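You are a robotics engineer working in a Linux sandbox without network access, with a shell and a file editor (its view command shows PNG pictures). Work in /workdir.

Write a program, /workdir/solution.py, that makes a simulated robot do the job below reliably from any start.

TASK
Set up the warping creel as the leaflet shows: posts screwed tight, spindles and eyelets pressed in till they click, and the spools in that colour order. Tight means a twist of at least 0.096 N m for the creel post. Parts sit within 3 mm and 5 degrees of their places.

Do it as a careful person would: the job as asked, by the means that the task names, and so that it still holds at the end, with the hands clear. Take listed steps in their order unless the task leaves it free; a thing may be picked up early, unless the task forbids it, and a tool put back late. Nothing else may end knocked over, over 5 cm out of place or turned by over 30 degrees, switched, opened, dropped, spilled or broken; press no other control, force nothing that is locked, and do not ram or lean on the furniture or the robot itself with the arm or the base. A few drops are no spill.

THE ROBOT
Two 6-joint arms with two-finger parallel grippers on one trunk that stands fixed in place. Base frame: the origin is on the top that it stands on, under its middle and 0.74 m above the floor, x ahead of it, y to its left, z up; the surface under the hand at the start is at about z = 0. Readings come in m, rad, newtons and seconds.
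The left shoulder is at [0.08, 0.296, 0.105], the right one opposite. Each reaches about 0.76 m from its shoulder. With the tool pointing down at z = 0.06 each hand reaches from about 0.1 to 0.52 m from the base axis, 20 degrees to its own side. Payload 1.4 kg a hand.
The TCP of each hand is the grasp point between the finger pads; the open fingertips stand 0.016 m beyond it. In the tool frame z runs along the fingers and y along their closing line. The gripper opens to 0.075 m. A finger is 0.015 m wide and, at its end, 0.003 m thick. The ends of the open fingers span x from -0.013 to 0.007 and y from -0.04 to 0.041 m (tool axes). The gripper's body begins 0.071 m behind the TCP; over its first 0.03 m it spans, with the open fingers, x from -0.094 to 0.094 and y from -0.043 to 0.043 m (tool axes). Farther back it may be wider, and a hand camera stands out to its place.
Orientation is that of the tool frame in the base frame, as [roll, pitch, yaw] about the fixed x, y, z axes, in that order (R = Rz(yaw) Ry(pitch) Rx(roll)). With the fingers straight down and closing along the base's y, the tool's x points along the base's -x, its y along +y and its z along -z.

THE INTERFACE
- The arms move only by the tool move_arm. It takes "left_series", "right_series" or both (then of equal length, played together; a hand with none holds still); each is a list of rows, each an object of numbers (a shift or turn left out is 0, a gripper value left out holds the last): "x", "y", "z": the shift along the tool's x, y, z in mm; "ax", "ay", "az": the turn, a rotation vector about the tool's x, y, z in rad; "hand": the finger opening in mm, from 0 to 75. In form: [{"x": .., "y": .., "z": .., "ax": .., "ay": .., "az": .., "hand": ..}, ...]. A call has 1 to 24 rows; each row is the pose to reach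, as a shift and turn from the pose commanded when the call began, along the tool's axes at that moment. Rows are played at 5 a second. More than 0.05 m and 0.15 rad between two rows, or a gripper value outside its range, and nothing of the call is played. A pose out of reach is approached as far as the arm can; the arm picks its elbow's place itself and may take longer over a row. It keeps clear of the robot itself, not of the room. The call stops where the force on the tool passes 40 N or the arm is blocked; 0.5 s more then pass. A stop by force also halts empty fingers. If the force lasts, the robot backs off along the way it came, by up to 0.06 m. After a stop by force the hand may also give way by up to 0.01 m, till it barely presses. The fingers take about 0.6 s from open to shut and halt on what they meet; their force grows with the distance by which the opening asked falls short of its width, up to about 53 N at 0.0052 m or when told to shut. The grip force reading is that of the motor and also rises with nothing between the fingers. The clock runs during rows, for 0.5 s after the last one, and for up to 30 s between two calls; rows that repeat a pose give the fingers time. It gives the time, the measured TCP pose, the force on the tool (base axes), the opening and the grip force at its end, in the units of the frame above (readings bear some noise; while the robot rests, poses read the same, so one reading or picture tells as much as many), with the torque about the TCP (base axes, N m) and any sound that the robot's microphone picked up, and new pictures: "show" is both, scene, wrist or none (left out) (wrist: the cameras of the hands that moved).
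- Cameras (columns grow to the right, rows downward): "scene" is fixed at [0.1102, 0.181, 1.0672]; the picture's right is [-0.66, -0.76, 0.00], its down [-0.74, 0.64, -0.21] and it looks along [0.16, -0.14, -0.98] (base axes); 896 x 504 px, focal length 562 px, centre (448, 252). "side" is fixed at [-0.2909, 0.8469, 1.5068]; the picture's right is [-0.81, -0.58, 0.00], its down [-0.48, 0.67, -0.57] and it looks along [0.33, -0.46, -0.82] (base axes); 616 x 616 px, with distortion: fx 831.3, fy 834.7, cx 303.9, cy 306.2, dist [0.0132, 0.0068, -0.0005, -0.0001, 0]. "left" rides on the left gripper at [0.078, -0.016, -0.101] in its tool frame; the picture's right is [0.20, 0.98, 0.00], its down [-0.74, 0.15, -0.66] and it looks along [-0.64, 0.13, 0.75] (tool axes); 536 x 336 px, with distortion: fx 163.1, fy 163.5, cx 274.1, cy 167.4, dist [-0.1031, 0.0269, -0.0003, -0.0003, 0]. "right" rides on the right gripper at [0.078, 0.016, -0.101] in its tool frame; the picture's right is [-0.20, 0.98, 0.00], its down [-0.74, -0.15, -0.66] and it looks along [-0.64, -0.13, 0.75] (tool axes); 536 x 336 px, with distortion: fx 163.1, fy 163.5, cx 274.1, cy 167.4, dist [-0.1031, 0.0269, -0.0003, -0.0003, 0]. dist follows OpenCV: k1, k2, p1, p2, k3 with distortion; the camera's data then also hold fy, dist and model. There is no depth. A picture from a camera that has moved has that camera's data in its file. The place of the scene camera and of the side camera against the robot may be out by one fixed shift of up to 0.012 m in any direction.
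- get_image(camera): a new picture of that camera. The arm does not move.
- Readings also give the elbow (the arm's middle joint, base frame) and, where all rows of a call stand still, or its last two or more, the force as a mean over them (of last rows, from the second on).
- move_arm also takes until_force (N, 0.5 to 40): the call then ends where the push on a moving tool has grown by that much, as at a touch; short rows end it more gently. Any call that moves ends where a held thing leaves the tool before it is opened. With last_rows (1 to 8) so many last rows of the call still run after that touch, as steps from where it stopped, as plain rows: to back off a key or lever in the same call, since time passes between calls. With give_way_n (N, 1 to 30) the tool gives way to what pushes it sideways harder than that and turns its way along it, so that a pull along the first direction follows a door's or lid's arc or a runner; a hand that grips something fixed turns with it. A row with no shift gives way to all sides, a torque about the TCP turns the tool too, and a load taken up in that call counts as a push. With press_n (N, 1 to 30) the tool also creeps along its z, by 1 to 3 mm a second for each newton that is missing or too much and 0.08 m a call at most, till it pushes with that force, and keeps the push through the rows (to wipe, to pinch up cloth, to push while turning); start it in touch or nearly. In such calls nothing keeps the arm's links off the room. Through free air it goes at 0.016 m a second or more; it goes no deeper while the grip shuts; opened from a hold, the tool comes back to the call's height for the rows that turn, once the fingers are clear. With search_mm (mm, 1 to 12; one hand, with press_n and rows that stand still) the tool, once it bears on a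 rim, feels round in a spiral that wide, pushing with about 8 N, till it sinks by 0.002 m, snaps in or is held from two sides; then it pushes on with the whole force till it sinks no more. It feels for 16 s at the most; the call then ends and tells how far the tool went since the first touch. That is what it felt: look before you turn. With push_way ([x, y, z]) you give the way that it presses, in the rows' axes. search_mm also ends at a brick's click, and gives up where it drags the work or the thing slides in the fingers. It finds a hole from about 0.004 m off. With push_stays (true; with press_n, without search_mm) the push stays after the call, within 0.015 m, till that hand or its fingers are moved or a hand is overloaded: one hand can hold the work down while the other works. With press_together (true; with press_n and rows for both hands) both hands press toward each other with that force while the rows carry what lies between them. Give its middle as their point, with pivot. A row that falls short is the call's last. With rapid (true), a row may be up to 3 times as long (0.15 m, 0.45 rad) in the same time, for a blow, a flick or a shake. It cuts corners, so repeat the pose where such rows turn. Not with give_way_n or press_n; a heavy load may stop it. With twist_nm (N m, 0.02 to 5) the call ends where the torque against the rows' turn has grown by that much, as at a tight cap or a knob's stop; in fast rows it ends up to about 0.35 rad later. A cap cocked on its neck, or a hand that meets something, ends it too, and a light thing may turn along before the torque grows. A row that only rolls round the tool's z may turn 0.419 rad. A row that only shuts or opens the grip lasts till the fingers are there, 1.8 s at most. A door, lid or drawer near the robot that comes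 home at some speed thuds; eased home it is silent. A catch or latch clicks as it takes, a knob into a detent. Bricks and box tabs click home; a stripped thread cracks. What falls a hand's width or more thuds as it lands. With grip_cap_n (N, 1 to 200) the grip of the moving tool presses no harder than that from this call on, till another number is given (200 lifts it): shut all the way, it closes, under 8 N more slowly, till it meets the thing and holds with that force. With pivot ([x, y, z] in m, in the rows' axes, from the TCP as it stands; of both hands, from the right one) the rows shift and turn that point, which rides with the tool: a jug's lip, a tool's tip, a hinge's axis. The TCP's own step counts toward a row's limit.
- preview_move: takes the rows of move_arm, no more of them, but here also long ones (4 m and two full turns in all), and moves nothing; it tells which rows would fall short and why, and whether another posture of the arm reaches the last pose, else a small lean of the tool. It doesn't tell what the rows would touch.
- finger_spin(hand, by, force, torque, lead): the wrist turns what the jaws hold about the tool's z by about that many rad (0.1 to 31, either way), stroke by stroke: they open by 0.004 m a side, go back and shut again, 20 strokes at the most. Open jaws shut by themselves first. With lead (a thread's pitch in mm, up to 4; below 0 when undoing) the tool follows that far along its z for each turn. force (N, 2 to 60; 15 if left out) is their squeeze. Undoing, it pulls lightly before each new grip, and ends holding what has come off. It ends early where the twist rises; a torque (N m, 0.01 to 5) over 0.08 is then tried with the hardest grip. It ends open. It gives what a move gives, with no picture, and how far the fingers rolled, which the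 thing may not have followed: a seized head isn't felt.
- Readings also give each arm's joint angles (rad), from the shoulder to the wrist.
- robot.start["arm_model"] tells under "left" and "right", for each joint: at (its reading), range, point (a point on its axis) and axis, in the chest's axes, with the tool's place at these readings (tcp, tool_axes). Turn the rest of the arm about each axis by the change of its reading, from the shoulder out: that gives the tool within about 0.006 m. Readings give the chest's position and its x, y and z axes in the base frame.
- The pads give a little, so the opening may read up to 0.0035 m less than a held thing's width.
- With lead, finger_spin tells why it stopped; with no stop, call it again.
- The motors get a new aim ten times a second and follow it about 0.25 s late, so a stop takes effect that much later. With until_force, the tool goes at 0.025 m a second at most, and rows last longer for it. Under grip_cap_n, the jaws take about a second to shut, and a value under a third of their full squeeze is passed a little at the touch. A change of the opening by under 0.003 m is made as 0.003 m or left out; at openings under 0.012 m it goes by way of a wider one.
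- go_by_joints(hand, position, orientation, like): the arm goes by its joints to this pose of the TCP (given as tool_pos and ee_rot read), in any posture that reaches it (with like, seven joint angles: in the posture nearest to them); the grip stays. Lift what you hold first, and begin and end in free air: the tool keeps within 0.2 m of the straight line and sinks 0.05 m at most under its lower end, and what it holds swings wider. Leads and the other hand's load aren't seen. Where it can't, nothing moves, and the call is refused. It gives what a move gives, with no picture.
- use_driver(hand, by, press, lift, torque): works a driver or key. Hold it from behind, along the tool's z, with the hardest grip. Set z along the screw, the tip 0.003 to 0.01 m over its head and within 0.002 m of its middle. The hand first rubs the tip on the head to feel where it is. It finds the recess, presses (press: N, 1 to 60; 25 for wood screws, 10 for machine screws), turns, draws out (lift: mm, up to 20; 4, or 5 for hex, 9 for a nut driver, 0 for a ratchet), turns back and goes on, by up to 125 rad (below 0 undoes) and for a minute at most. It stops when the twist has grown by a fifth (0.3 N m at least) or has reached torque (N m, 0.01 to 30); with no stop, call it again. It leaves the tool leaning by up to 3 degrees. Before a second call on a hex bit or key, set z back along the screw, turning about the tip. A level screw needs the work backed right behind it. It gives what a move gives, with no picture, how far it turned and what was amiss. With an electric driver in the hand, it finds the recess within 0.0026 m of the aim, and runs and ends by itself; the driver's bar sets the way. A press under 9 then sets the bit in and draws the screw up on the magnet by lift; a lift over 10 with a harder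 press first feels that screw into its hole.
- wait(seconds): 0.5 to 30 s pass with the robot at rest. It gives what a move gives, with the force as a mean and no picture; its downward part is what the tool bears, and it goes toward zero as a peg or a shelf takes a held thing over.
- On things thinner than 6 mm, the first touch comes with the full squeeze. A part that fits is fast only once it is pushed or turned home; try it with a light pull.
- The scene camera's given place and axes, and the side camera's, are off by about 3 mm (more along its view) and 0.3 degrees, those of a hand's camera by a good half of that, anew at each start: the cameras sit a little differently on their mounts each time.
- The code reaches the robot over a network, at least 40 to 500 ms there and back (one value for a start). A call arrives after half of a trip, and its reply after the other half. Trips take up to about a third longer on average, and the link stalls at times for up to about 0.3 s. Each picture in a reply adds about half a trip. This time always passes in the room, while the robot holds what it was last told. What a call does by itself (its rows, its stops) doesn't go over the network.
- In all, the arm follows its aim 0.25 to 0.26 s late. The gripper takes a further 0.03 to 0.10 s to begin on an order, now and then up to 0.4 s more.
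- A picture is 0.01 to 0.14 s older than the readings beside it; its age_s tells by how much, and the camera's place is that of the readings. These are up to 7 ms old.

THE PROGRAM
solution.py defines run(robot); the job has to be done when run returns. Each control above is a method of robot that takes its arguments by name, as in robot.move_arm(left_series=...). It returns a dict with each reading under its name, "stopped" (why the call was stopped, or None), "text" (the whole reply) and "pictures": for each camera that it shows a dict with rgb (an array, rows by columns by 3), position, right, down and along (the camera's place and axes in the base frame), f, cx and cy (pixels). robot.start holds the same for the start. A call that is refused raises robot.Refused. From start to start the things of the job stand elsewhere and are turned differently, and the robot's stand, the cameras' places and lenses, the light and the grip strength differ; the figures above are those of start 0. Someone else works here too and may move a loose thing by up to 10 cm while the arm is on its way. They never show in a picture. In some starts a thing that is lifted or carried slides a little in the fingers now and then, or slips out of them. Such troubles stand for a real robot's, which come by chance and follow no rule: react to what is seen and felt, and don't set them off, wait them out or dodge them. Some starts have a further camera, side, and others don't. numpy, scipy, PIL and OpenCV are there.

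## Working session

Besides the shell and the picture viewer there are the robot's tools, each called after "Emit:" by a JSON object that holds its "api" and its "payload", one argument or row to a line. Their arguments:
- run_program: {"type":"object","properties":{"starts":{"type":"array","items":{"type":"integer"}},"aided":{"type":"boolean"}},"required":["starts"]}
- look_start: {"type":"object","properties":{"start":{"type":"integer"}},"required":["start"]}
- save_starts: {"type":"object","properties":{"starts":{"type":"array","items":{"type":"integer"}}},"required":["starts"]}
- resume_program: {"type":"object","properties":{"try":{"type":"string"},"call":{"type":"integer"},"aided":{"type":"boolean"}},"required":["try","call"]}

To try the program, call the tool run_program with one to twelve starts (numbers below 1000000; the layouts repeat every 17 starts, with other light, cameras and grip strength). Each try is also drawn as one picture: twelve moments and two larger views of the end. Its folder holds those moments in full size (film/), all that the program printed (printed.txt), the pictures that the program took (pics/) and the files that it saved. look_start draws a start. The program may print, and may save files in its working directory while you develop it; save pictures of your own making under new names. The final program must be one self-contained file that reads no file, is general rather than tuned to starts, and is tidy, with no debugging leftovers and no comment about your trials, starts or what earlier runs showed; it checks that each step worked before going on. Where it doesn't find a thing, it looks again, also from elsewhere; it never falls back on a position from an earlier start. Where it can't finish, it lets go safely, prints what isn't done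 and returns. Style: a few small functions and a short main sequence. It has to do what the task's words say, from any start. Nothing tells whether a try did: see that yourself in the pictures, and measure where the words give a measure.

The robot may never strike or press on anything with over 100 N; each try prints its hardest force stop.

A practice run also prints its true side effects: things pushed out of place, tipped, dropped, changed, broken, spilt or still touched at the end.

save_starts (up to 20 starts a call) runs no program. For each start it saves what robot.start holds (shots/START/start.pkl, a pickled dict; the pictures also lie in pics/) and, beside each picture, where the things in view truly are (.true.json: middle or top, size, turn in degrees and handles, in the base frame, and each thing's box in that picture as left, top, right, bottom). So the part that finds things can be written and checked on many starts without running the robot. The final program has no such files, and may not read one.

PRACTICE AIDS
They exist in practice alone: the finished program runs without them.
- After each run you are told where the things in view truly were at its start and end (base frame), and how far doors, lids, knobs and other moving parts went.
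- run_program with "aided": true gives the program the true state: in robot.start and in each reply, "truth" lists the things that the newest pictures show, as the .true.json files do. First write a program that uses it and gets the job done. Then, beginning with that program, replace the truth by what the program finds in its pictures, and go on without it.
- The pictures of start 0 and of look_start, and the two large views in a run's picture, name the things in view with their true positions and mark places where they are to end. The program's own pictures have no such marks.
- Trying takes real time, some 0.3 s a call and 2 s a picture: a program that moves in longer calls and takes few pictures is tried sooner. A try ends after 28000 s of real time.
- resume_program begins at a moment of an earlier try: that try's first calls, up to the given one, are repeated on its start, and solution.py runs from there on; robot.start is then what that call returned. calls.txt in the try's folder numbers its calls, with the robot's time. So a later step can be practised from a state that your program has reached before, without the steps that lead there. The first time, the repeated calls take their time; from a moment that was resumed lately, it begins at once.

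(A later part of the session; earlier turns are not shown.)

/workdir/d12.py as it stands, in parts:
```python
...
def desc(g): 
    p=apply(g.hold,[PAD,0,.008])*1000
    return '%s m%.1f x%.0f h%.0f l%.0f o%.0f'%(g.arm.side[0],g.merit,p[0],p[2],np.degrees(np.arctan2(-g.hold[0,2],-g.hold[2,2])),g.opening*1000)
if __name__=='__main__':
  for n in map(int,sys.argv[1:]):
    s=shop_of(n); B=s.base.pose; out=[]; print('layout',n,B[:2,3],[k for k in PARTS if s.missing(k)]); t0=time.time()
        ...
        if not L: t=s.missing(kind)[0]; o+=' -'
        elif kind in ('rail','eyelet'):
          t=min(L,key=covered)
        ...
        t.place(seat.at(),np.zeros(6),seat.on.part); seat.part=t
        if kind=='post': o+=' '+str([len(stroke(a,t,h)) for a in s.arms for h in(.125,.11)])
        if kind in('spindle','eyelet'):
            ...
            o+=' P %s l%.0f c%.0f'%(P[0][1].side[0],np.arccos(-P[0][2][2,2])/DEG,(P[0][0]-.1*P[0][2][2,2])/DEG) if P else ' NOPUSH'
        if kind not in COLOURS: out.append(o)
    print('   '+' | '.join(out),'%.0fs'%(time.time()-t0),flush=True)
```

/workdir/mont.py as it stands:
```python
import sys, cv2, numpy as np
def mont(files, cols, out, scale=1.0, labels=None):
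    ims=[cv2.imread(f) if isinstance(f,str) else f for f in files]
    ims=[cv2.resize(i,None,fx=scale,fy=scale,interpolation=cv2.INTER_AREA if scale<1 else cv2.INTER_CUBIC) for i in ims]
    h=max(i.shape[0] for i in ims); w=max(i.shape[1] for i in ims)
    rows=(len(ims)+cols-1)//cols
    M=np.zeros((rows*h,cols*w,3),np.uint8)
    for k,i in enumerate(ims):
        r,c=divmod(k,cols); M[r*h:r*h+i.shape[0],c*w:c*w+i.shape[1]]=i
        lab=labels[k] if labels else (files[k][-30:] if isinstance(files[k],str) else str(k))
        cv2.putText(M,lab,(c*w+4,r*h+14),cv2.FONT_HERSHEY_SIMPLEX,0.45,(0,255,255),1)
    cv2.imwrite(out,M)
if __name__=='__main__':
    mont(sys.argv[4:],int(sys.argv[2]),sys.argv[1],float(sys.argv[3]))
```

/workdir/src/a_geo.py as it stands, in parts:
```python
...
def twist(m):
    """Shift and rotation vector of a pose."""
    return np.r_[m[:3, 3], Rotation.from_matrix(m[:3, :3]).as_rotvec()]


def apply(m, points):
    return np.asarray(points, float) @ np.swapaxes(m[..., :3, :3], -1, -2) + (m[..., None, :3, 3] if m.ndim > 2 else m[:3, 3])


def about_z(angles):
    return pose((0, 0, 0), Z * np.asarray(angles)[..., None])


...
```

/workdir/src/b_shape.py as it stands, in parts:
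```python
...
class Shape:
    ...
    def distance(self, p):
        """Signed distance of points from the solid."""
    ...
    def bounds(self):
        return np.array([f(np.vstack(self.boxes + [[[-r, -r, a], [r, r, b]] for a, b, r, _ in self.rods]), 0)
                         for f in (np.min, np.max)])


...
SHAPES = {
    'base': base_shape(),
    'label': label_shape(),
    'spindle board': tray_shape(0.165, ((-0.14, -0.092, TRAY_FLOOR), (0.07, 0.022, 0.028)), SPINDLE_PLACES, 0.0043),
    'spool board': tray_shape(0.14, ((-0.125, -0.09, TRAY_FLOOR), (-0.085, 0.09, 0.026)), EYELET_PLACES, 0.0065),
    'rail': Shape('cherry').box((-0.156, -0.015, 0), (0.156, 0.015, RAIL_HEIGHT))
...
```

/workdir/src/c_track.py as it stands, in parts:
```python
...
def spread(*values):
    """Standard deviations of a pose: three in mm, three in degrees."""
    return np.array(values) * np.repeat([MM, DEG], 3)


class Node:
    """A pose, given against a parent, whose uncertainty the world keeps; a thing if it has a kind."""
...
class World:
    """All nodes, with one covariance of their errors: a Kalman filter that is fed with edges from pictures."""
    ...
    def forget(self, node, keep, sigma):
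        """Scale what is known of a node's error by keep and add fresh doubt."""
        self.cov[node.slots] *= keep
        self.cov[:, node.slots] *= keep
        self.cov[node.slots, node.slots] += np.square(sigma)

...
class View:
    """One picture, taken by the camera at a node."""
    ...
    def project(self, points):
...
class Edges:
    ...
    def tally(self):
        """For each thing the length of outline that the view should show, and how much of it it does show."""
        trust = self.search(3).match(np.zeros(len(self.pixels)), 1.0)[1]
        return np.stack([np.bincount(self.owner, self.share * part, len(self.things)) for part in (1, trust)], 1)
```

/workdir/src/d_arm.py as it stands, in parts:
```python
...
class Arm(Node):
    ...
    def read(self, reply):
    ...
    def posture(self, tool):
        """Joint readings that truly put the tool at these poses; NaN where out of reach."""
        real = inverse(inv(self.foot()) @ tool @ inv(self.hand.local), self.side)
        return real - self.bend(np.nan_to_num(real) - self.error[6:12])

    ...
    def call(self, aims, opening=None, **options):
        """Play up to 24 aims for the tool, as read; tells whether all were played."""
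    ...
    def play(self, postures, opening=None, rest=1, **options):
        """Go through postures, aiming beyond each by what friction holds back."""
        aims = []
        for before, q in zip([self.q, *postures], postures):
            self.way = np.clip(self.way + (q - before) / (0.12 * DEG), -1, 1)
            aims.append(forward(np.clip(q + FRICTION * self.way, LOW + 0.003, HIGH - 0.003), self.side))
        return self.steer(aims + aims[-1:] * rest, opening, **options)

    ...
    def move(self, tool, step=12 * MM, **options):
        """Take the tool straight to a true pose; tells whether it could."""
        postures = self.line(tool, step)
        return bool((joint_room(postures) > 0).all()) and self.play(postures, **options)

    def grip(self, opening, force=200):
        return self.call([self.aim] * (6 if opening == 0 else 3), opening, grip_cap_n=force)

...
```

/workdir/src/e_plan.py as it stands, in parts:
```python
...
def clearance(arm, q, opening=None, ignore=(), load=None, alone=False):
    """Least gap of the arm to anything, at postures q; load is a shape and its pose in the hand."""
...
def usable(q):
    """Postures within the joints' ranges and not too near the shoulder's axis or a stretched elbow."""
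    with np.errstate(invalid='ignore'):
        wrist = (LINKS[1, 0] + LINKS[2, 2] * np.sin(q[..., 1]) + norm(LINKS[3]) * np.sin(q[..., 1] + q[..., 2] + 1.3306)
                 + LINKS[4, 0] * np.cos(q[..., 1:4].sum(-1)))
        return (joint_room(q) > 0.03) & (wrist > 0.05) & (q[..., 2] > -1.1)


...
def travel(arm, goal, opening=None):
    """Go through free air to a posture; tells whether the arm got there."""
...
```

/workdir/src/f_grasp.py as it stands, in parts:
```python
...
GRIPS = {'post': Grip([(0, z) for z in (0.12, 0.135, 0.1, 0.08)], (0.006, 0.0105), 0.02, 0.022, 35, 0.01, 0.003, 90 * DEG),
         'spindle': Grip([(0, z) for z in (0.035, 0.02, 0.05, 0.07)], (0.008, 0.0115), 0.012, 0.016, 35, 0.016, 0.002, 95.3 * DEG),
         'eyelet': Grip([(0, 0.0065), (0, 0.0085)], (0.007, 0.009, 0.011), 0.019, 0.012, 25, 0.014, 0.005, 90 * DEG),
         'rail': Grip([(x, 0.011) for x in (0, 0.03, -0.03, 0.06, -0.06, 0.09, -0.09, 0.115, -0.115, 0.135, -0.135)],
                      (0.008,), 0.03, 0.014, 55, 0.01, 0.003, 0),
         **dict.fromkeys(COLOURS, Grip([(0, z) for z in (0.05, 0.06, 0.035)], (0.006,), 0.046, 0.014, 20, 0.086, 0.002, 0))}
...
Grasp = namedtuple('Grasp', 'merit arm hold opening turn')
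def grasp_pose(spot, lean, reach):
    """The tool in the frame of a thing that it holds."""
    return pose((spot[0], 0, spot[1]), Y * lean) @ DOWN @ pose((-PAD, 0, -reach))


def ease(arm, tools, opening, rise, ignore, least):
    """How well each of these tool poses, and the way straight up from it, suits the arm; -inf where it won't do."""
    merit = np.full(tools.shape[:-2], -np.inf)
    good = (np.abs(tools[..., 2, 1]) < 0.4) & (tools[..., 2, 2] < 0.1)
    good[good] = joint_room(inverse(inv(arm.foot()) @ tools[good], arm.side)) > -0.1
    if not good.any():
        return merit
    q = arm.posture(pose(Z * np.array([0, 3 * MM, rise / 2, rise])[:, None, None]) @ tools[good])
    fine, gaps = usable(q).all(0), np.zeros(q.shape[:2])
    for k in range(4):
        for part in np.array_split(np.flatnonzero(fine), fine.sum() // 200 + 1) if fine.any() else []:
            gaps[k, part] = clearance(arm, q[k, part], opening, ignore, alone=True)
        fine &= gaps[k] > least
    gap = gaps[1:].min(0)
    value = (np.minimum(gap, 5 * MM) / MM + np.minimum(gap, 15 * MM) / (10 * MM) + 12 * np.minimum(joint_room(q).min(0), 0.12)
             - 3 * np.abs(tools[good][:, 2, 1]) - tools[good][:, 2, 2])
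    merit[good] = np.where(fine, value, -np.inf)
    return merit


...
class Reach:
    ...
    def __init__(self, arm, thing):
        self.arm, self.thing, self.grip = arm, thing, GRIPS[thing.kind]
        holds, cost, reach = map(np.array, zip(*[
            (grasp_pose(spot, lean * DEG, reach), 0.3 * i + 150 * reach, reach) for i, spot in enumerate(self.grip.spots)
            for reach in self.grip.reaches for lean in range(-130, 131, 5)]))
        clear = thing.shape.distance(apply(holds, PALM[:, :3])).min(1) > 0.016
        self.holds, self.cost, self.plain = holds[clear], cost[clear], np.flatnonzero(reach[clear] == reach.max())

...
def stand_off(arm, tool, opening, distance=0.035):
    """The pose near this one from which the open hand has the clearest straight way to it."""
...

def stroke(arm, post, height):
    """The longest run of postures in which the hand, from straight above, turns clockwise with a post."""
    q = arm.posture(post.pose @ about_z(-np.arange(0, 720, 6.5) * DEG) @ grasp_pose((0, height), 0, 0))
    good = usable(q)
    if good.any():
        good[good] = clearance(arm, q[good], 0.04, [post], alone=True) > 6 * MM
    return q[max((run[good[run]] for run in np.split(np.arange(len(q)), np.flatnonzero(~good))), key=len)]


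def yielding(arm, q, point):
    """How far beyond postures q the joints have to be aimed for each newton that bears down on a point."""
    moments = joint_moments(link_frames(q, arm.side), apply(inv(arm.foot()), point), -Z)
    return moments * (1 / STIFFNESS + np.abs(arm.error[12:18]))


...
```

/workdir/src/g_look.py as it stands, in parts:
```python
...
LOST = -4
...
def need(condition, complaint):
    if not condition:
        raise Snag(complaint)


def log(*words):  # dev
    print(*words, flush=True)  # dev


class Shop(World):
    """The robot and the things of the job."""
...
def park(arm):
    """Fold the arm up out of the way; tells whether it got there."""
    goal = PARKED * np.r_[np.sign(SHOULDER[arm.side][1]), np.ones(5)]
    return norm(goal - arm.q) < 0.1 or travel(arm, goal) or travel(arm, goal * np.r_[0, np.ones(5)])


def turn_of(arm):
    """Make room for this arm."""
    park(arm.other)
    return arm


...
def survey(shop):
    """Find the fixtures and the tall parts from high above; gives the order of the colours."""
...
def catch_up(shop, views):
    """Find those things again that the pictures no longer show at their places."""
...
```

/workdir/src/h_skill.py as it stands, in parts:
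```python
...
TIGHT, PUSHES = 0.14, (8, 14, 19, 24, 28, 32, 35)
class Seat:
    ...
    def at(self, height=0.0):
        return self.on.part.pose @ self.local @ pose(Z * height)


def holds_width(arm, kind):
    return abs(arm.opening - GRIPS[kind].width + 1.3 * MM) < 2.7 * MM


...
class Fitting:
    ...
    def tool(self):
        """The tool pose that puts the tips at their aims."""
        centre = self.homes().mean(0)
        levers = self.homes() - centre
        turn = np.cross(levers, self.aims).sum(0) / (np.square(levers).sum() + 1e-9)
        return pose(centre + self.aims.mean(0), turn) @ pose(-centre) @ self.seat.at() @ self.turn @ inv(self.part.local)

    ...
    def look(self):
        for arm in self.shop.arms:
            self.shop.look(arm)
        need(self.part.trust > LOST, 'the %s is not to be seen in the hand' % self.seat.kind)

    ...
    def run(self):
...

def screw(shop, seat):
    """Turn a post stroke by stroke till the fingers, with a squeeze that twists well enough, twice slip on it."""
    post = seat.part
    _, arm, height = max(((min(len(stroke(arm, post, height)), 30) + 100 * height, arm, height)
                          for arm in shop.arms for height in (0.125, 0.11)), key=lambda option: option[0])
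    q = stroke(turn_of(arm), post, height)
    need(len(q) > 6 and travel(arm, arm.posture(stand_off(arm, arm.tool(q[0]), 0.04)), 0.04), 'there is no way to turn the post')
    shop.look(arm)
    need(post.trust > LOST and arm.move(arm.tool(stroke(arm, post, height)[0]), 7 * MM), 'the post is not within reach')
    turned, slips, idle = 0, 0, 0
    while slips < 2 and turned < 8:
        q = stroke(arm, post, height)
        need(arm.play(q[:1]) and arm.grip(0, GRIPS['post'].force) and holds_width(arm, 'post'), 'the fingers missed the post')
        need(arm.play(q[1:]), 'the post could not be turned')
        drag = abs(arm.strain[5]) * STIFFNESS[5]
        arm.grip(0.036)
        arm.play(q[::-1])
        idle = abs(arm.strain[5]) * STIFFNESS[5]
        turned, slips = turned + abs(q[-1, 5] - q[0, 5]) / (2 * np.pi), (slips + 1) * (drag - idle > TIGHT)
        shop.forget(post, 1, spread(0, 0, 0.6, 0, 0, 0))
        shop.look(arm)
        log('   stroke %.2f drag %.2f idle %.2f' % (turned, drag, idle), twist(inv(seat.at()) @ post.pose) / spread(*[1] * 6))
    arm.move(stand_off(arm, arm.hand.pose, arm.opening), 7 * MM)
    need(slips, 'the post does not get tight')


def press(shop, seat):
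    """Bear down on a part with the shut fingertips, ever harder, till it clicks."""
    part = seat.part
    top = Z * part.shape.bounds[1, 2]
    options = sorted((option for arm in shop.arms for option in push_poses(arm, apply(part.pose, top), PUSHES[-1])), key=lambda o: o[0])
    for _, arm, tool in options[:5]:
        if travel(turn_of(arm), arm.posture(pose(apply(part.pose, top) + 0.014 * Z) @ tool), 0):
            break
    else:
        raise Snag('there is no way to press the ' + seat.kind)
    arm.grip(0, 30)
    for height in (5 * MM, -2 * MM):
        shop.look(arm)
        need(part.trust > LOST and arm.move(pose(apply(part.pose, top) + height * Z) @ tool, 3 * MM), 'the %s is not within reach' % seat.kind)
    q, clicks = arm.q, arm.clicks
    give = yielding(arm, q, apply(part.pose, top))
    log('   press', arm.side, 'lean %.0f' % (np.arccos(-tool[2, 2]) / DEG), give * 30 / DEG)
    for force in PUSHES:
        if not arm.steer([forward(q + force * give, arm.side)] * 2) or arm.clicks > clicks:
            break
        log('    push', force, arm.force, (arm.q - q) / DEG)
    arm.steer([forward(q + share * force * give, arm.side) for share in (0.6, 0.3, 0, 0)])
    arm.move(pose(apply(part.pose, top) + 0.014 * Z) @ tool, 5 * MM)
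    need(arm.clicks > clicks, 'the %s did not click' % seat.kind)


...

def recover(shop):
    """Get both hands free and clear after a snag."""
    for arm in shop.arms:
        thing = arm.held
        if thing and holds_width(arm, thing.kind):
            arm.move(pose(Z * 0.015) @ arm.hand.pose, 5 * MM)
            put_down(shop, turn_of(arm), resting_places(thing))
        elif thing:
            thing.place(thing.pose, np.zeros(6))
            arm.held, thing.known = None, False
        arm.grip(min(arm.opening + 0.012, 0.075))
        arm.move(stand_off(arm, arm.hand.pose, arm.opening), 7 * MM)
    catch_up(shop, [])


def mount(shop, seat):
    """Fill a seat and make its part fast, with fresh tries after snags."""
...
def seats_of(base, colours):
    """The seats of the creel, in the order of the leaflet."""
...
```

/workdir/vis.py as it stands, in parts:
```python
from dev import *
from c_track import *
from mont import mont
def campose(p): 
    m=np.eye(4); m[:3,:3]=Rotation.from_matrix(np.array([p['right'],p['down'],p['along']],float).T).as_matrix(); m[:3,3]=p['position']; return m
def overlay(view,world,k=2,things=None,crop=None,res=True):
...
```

```bash
cd /workdir && python3 - <<'EOF'
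p='/workdir/src/f_grasp.py'; s=open(p).read()
old=s[s.index("def stroke(arm"):s.index("def yielding")]
s=s.replace(old,'''def stroke(arm, post, hold):
    """The longest run of postures in which the hand turns clockwise with a post."""
    q = arm.posture(post.pose @ about_z(-np.arange(0, 720, 6.5) * DEG) @ hold)
    good = usable(q)
    if good.any():
        good[good] = clearance(arm, q[good], 0.04, [post], alone=True) > 6 * MM
    return q[max((run[good[run]] for run in np.split(np.arange(len(q)), np.flatnonzero(~good))), key=len)]


def turning_hold(post):
    """The arm and the hold that give the longest strokes with a post."""
    holds = [grasp_pose((0, height), lean * DEG, 0) for lean in (0, -8, -16, -24, 8, 16, 24) for height in (0.125, 0.11, 0.09)]
    return max(((arm, hold) for arm in post.world.arms for hold in holds if fits_hand(post, hold)),
               key=lambda option: min(len(stroke(option[0], post, option[1])), 30) - 15 * abs(option[1][0, 2]))


''')
s=s.replace('''def ease(arm,''','''def fits_hand(thing, holds):
    return thing.shape.distance(apply(holds, PALM[:, :3])).min(-1) > 0.016


def ease(arm,''')
s=s.replace("clear = thing.shape.distance(apply(holds, PALM[:, :3])).min(1) > 0.016","clear = fits_hand(thing, holds)")
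open(p,'w').write(s)
p='/workdir/src/h_skill.py'; s=open(p).read()
old=s[s.index("def screw(shop"):s.index("def press(shop")]
s=s.replace(old,'''def drag(arm, q):
    """Play a stroke; gives the mean torque about the post that it took."""
    torques = []
    for part in np.array_split(np.arange(1, len(q)), 2):
        need(arm.play(q[part], rest=0), 'the post could not be turned')
        torques.append(STIFFNESS * arm.strain @ (q[part[-1]] - q[part[-1] - 1]) / (6.5 * DEG))
        log('      %.2f j6 %.2f Tz %.2f' % (torques[-1], arm.strain[5] * 10, arm.reply[arm.side + '_wrist_torque'][2]))
    return np.mean(torques)


def screw(shop, seat):
    """Turn a post stroke by stroke till the fingers, with a squeeze that twists well enough, twice slip on it."""
    post = seat.part
    arm, hold = turning_hold(post)
    q = stroke(turn_of(arm), post, hold)
    need(len(q) > 6 and travel(arm, arm.posture(stand_off(arm, arm.tool(q[0]), 0.04)), 0.04), 'there is no way to turn the post')
    shop.look(arm)
    need(post.trust > LOST and arm.move(arm.tool(stroke(arm, post, hold)[0]), 7 * MM), 'the post is not within reach')
    turned, slips = 0, 0
    while slips < 2 and turned < 6:
        q = stroke(arm, post, hold)
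        need(arm.play(q[:1]) and arm.grip(0, GRIPS['post'].force) and holds_width(arm, 'post'), 'the fingers missed the post')
        torque = drag(arm, q)
        arm.grip(0.036)
        torque -= drag(arm, q[::-1])
        turned, slips = turned + (len(q) - 1) * 6.5 / 360, (slips + 1) * (torque > TIGHT and turned > 4)
        shop.forget(post, 1, spread(0, 0, 0.6, 0, 0, 0))
        shop.look(arm)
        log('   stroke %.2f torque %.2f' % (turned, torque), twist(inv(seat.at()) @ post.pose) / spread(*[1] * 6))
    arm.move(stand_off(arm, arm.hand.pose, arm.opening), 7 * MM)
    log('TIGHT?', slips)


''')
open(p,'w').write(s)
p='/workdir/d12.py'; s=open(p).read()
s=s.replace("o+=' '+str([len(stroke(a,t,h)) for a in s.arms for h in(.125,.11)])","a,h=turning_hold(t); o+=' %s %d %s'%(a.side[0],len(stroke(a,t,h)),desc(Grasp(0,a,h,0,0)))")
s=s.replace("elif kind in ('rail','eyelet'):","elif kind in KINDS:").replace("if __name__=='__main__':","if __name__=='__main__':\n  KINDS=sys.argv.pop(1).split(',')").replace("if kind not in COLOURS: out.append(o)","if kind in KINDS: out.append(o)")
open(p,'w').write(s)
EOF
export OMP_NUM_THREADS=1; (python3 d12.py post 0 6 1 4 7 12 14 > v/a.txt 2>&1 &) ; python3 d12.py post 10 11 5 2 8 15 16 > v/b.txt 2>&1; sleep 5; cat v/a.txt v/b.txt | grep -v 'front\|leaflet'
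```

```text
layout 0 [0.34 0.05] ['eyelet', 'eyelet', 'eyelet', 'eyelet']
   po: l m16.9 x1 h118 l-15 o42 l 38 l m0.0 x0 h102 l-0 o0 | po: l m16.8 x1 h118 l-25 o42 r 25 r m0.0 x1 h102 l-8 o0 4s
layout 6 [0.34 0.35] ['red', 'eyelet', 'eyelet', 'eyelet', 'eyelet']
   po: l m16.9 x1 h118 l-20 o42 l 38 l m0.0 x0 h117 l-0 o0 | po: l m16.8 x1 h118 l-25 o42 l 38 l m0.0 x0 h117 l-0 o0 3s
layout 1 [0.29 0.2 ] ['eyelet', 'eyelet', 'eyelet', 'eyelet']
   po: l m16.9 x0 h118 l-10 o42 l 38 l m0.0 x0 h117 l-0 o0 | po: l m16.9 x0 h118 l-10 o42 l 38 l m0.0 x0 h117 l-0 o0 3s
layout 4 [0.29 0.15] []
   po: l m16.9 x1 h118 l-15 o42 l 34 l m0.0 x0 h117 l-0 o0 | po: l m16.9 x1 h118 l-15 o42 r 24 r m0.0 x1 h102 l-8 o0 3s
layout 7 [0.29 0.2 ] ['spindle', 'spindle', 'spindle', 'spindle', 'eyelet', 'eyelet', 'eyelet', 'eyelet']
   po: l m16.9 x0 h118 l-10 o42 l 39 l m0.0 x0 h117 l-0 o0 | po: l m16.9 x1 h118 l-15 o42 l 38 l m0.0 x0 h102 l-0 o0 3s
layout 12 [0.29 0.35] ['eyelet', 'eyelet', 'eyelet', 'eyelet']
   po: l m16.9 x1 h118 l-15 o42 l 38 l m0.0 x0 h117 l-0 o0 | po: l m16.9 x1 h118 l-20 o42 l 39 l m0.0 x0 h117 l-0 o0 3s
layout 14 [0.29 0.3 ] ['yellow', 'eyelet', 'eyelet', 'eyelet', 'eyelet']
   po: l m16.9 x1 h118 l-15 o42 l 38 l m0.0 x0 h117 l-0 o0 | po: l m16.9 x1 h118 l-20 o42 l 39 l m0.0 x0 h117 l-0 o0 3s
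layout 10 [0.24 0.3 ] ['eyelet', 'eyelet', 'eyelet', 'eyelet']
   po: l m16.9 x0 h118 l-10 o42 l 39 l m0.0 x0 h117 l-0 o0 | po: l m16.9 x1 h118 l-15 o42 l 39 l m0.0 x0 h117 l-0 o0 3s
layout 11 [0.34 0.15] []
   po: l m16.9 x1 h118 l-15 o42 l 38 l m0.0 x0 h117 l-0 o0 | po: l m16.9 x1 h118 l-15 o42 l 28 l m0.0 x1 h102 l-8 o0 3s
layout 5 [0.34 0.3 ] ['yellow']
   po: l m16.9 x1 h118 l-15 o42 l 37 l m0.0 x0 h117 l-0 o0 | po: l m16.9 x1 h118 l-20 o42 l 38 l m0.0 x0 h117 l-0 o0 3s
layout 2 [0.34 0.15] ['eyelet', 'eyelet', 'eyelet', 'eyelet']
   po: l m16.9 x1 h118 l-15 o42 l 38 l m0.0 x0 h117 l-0 o0 | po: l m16.9 x1 h118 l-15 o42 l 24 l m0.0 x2 h102 l-16 o0 3s
layout 8 [0.34 0.05] ['yellow', 'eyelet', 'eyelet', 'eyelet', 'eyelet']
   po: l m16.9 x1 h118 l-15 o42 l 32 l m0.0 x1 h102 l-8 o0 | po: l m16.8 x1 h118 l-25 o42 r 30 r m0.0 x1 h102 l-8 o0 3s
layout 15 [0.29 0.35] []
   po: l m16.9 x1 h118 l-20 o42 l 38 l m0.0 x0 h102 l-0 o0 | po: l m16.8 x1 h118 l-25 o42 l 38 l m0.0 x0 h117 l-0 o0 2s
layout 16 [0.34 0.2 ] []
   po: l m16.9 x1 h118 l-15 o42 l 38 l m0.0 x0 h117 l-0 o0 | po: l m16.9 x1 h118 l-15 o42 l 35 l m0.0 x1 h102 l-8 o0 3s
```

```bash
cd /workdir && cat > src/i_main.py <<'EOF'
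from h_skill import *

# ---------------------------------------------------------------- the job


def run(robot):
    shop, seats = Shop(robot), []
    try:
        seats = seats_of(shop.base, survey(shop))
        for seat in seats:
            mount(shop, seat)
        print('The creel is set up.')
    except Snag as snag:
        print('Not finished, as %s. Still to be mounted: %s.' % (snag, ', '.join(s.kind for s in seats if not s.done) or 'all parts'))
    finally:
        clear_hands(shop)
EOF
cat >> src/h_skill.py <<'EOF'


def clear_hands(shop):
    """Put down what is still held and fold both arms away."""
    try:
        free_hands(shop)
    except Snag as snag:
        print('A hand is not free, as %s.' % snag)
    for arm in shop.arms * 2:
        park(arm)
EOF
python3 - <<'EOF'
p='/workdir/src/h_skill.py'; s=open(p).read()
s=s.replace('def recover(shop):\n    """Get both hands free and clear after a snag."""','def free_hands(shop):\n    """Get both hands empty and clear of things."""')
s=s.replace("        arm.move(stand_off(arm, arm.hand.pose, arm.opening), 7 * MM)\n    catch_up(shop, [])\n","        if clearance(arm, arm.q[None]) < 0.01:\n            arm.grip(min(arm.opening + 0.008, 0.075))\n            arm.move(stand_off(arm, arm.hand.pose, arm.opening), 7 * MM)\n")
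s=s.replace("        arm.grip(min(arm.opening + 0.012, 0.075))\n","")
s=s.replace("                recover(shop)\n","                free_hands(shop)\n                catch_up(shop, [])\n")
open(p,'w').write(s)
EOF
cat > devrun.py <<'EOF'
"""dev only: runs the job with logging and checkpoints"""
import os; os.environ['OMP_NUM_THREADS']='1'; os.environ['OPENBLAS_NUM_THREADS']='1'
import sys,pickle,time,traceback,shutil
if not os.path.exists('src'): shutil.copytree('/workdir/src','src',ignore=shutil.ignore_patterns('__pycache__'))
sys.path[:0]=[os.path.abspath('src'),'/workdir']
from i_main import *
import g_look,h_skill
cv2.setNumThreads(1)
np.set_printoptions(precision=1,suppress=True,linewidth=170)
def extra(r): return [l[:160] for l in r['text'].split('\n') if l.strip() and not l.startswith(('t:','left_','right_','chest','left joints','right joints','stops so far'))]
class Rec:
    now=None
    def __init__(s,robot): s.real=robot; s.start=robot.start; s.n=0; s.t=0; s.last=None; Rec.now=s
    def __getstate__(s): return dict(n=s.n,t=s.t,start=None,last=None)
    def __getattr__(s,k):
        if k.startswith('__') or k=='real': raise AttributeError(k)
        f=getattr(s.real,k)
        def g(**kw):
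            s.n+=1; r=s.last=f(**kw); s.t=r.get('t',s.t); e=extra(r) if k!='get_image' else []
            if e: log('   !!',e)
            return r
        return g
def log(*w): print('%4d %4.0f'%(Rec.now.n,Rec.now.t),*w,flush=True)
g_look.log=h_skill.log=log
_look=Shop.look
def look(shop,arm=None,picture=None):
    before=[(t.kind,t.pose) for t in shop.seen]
    v=_look(shop,arm,picture); R=Rec.now
    rec=dict(n=R.n,name=arm.side if arm else 'scene',pose=v.pose,focal=v.focal,centre=v.centre,dist=v.dist,mask=np.packbits(v.mask>0),size=v.mask.shape,fitted=v.fitted,
      things=[(t.kind,t.pose,t.trust,v.tally.get(t),t.parent.__class__.__name__ if t.parent is None else (t.parent.kind or 'hand')) for t in shop.seen],before=before,
      hands=[(a.hand.pose,a.opening,a.q) for a in shop.arms],truth=(R.last or {}).get('truth'))
    with open('looks.pkl','ab') as f: pickle.dump(rec,f)
    if not v.fitted and v.tally: log('   unfitted look',rec['name'])
    return v
Shop.look=look; View.fitted=False
def save(name,shop,seats):
    pickle.dump((shop,seats),open('ck%s.pkl'%name,'wb')); log('CHECKPOINT',name,'cpu %.0f'%time.process_time())
def load(path):
    shop,seats=pickle.load(open(path,'rb'))
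    for t in shop.nodes:
        if t.kind: t.shape=SHAPES[t.kind]
    return shop,seats
def job(robot,resume=None,upto=99,skip=()):
    seats=[]
    if resume:
        shop,seats=load('/workdir/runs/'+resume); shop.robot.real=robot; Rec.now=shop.robot
    else: shop=Shop(Rec(robot))
    try:
        if not resume: seats=seats_of(shop.base,survey(shop)); save('s',shop,seats)
        for i,seat in enumerate(seats[:upto]):
            if not seat.done and i not in skip: mount(shop,seat); save(i,shop,seats)
        log('ALL DONE')
    except Exception:
        traceback.print_exc(file=sys.stdout); save('x',shop,seats)
    clear_hands(shop); log('end cpu %.0f'%time.process_time())
EOF
cat > solution.py <<'EOF'
import sys; sys.path[:0]=['/workdir']
import devrun
def run(robot): devrun.job(robot,upto=3)
EOF
cat > show.py <<'EOF'
"""show.py RUN call... [-z kind] : overlays of recorded looks"""
import sys,glob,pickle; sys.path[:0]=['/workdir','/workdir/src']
from c_track import *
from vis import overlay
from mont import mont
def looks(d):
    out=[]
    with open(d+'/looks.pkl','rb') as f:
        while True:
            try: out.append(pickle.load(f))
            except EOFError: return out
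def rundir(r): return glob.glob('/workdir/runs/%s*'%r)[0] if '_' not in r else glob.glob('/workdir/runs/%s_start%s'%tuple(r.split('_')))[0]
def rebuild(d,rec):
    w=World(); f=glob.glob(d+'/pics/%03d_%s.png'%(rec['n'],rec['name']))[0]
    v=View(dict(rgb=cv2.imread(f)[...,::-1].copy(),f=rec['focal'][0],fy=rec['focal'][1],cx=rec['centre'][0]+.5,cy=rec['centre'][1]+.5,dist=rec['dist']),Node(w,rec['pose']),np.unpackbits(rec['mask'])[:np.prod(rec['size'])].reshape(rec['size']))
    for t in rec['things']: Node(w,t[1],kind=t[0])
    return w,v
if __name__=='__main__':
    a=sys.argv[1:]; opt={}
    for k in('-z','-k','-c','-r','-w'):
        if k in a: i=a.index(k); opt[k]=a[i+1]; del a[i:i+2]
    d=rundir(a[0]); L=looks(d); want=[]
    for x in a[1:]:
        lo,hi=(x.split('-')*2)[:2] if '-' in x else (x,x); want+=[r for r in L if int(lo)<=r['n']<=int(hi)]
    ims=[]
    for r in want:
        w,v=rebuild(d,r); k=float(opt.get('-k',1.5 if r['name']!='scene' else .9)); crop=None
        if '-z' in opt:
            z=opt['-z']
            if ',' in z: p=np.array(list(map(float,z.split(','))))/1000
            else: p=[apply(t[1],Z*SHAPES[t[0]].bounds[0,2]) for t in r['things'] if t[4]=='hand'][0]
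            c=v.project(p); h=int(opt.get('-w',45)); c=np.clip(c,h,np.array(r['size'][::-1])-h); crop=[*(c-h),*(c+h)]; k=float(opt.get('-k',4))
        ims.append(overlay(v,w,k,crop=crop))
        if '-r' in opt: im=cv2.resize(v.rgb,None,fx=k,fy=k,interpolation=cv2.INTER_CUBIC)[...,::-1]; ims[-1]=im if crop is None else im[int(crop[1]*k):int(crop[3]*k),int(crop[0]*k):int(crop[2]*k)]
        print(r['n'],r['name'],r['fitted'],' '.join('%s:%.0f/%.0f'%(t[0][:3],t[3][1],t[3][0]) for t in r['things'] if t[3] is not None and t[3][0]>3))
    mont(ims,int(opt.get('-c',4 if '-z' in opt else 2)),'/workdir/v/m.png',labels=['%d %s'%(r['n'],r['name']) for r in want])
EOF
cd /tmp && rm -rf tt && mkdir tt && cd tt && python3 -c "
import sys; sys.path[:0]=['/workdir']
import devrun" && echo ok
```

```text
ok
```

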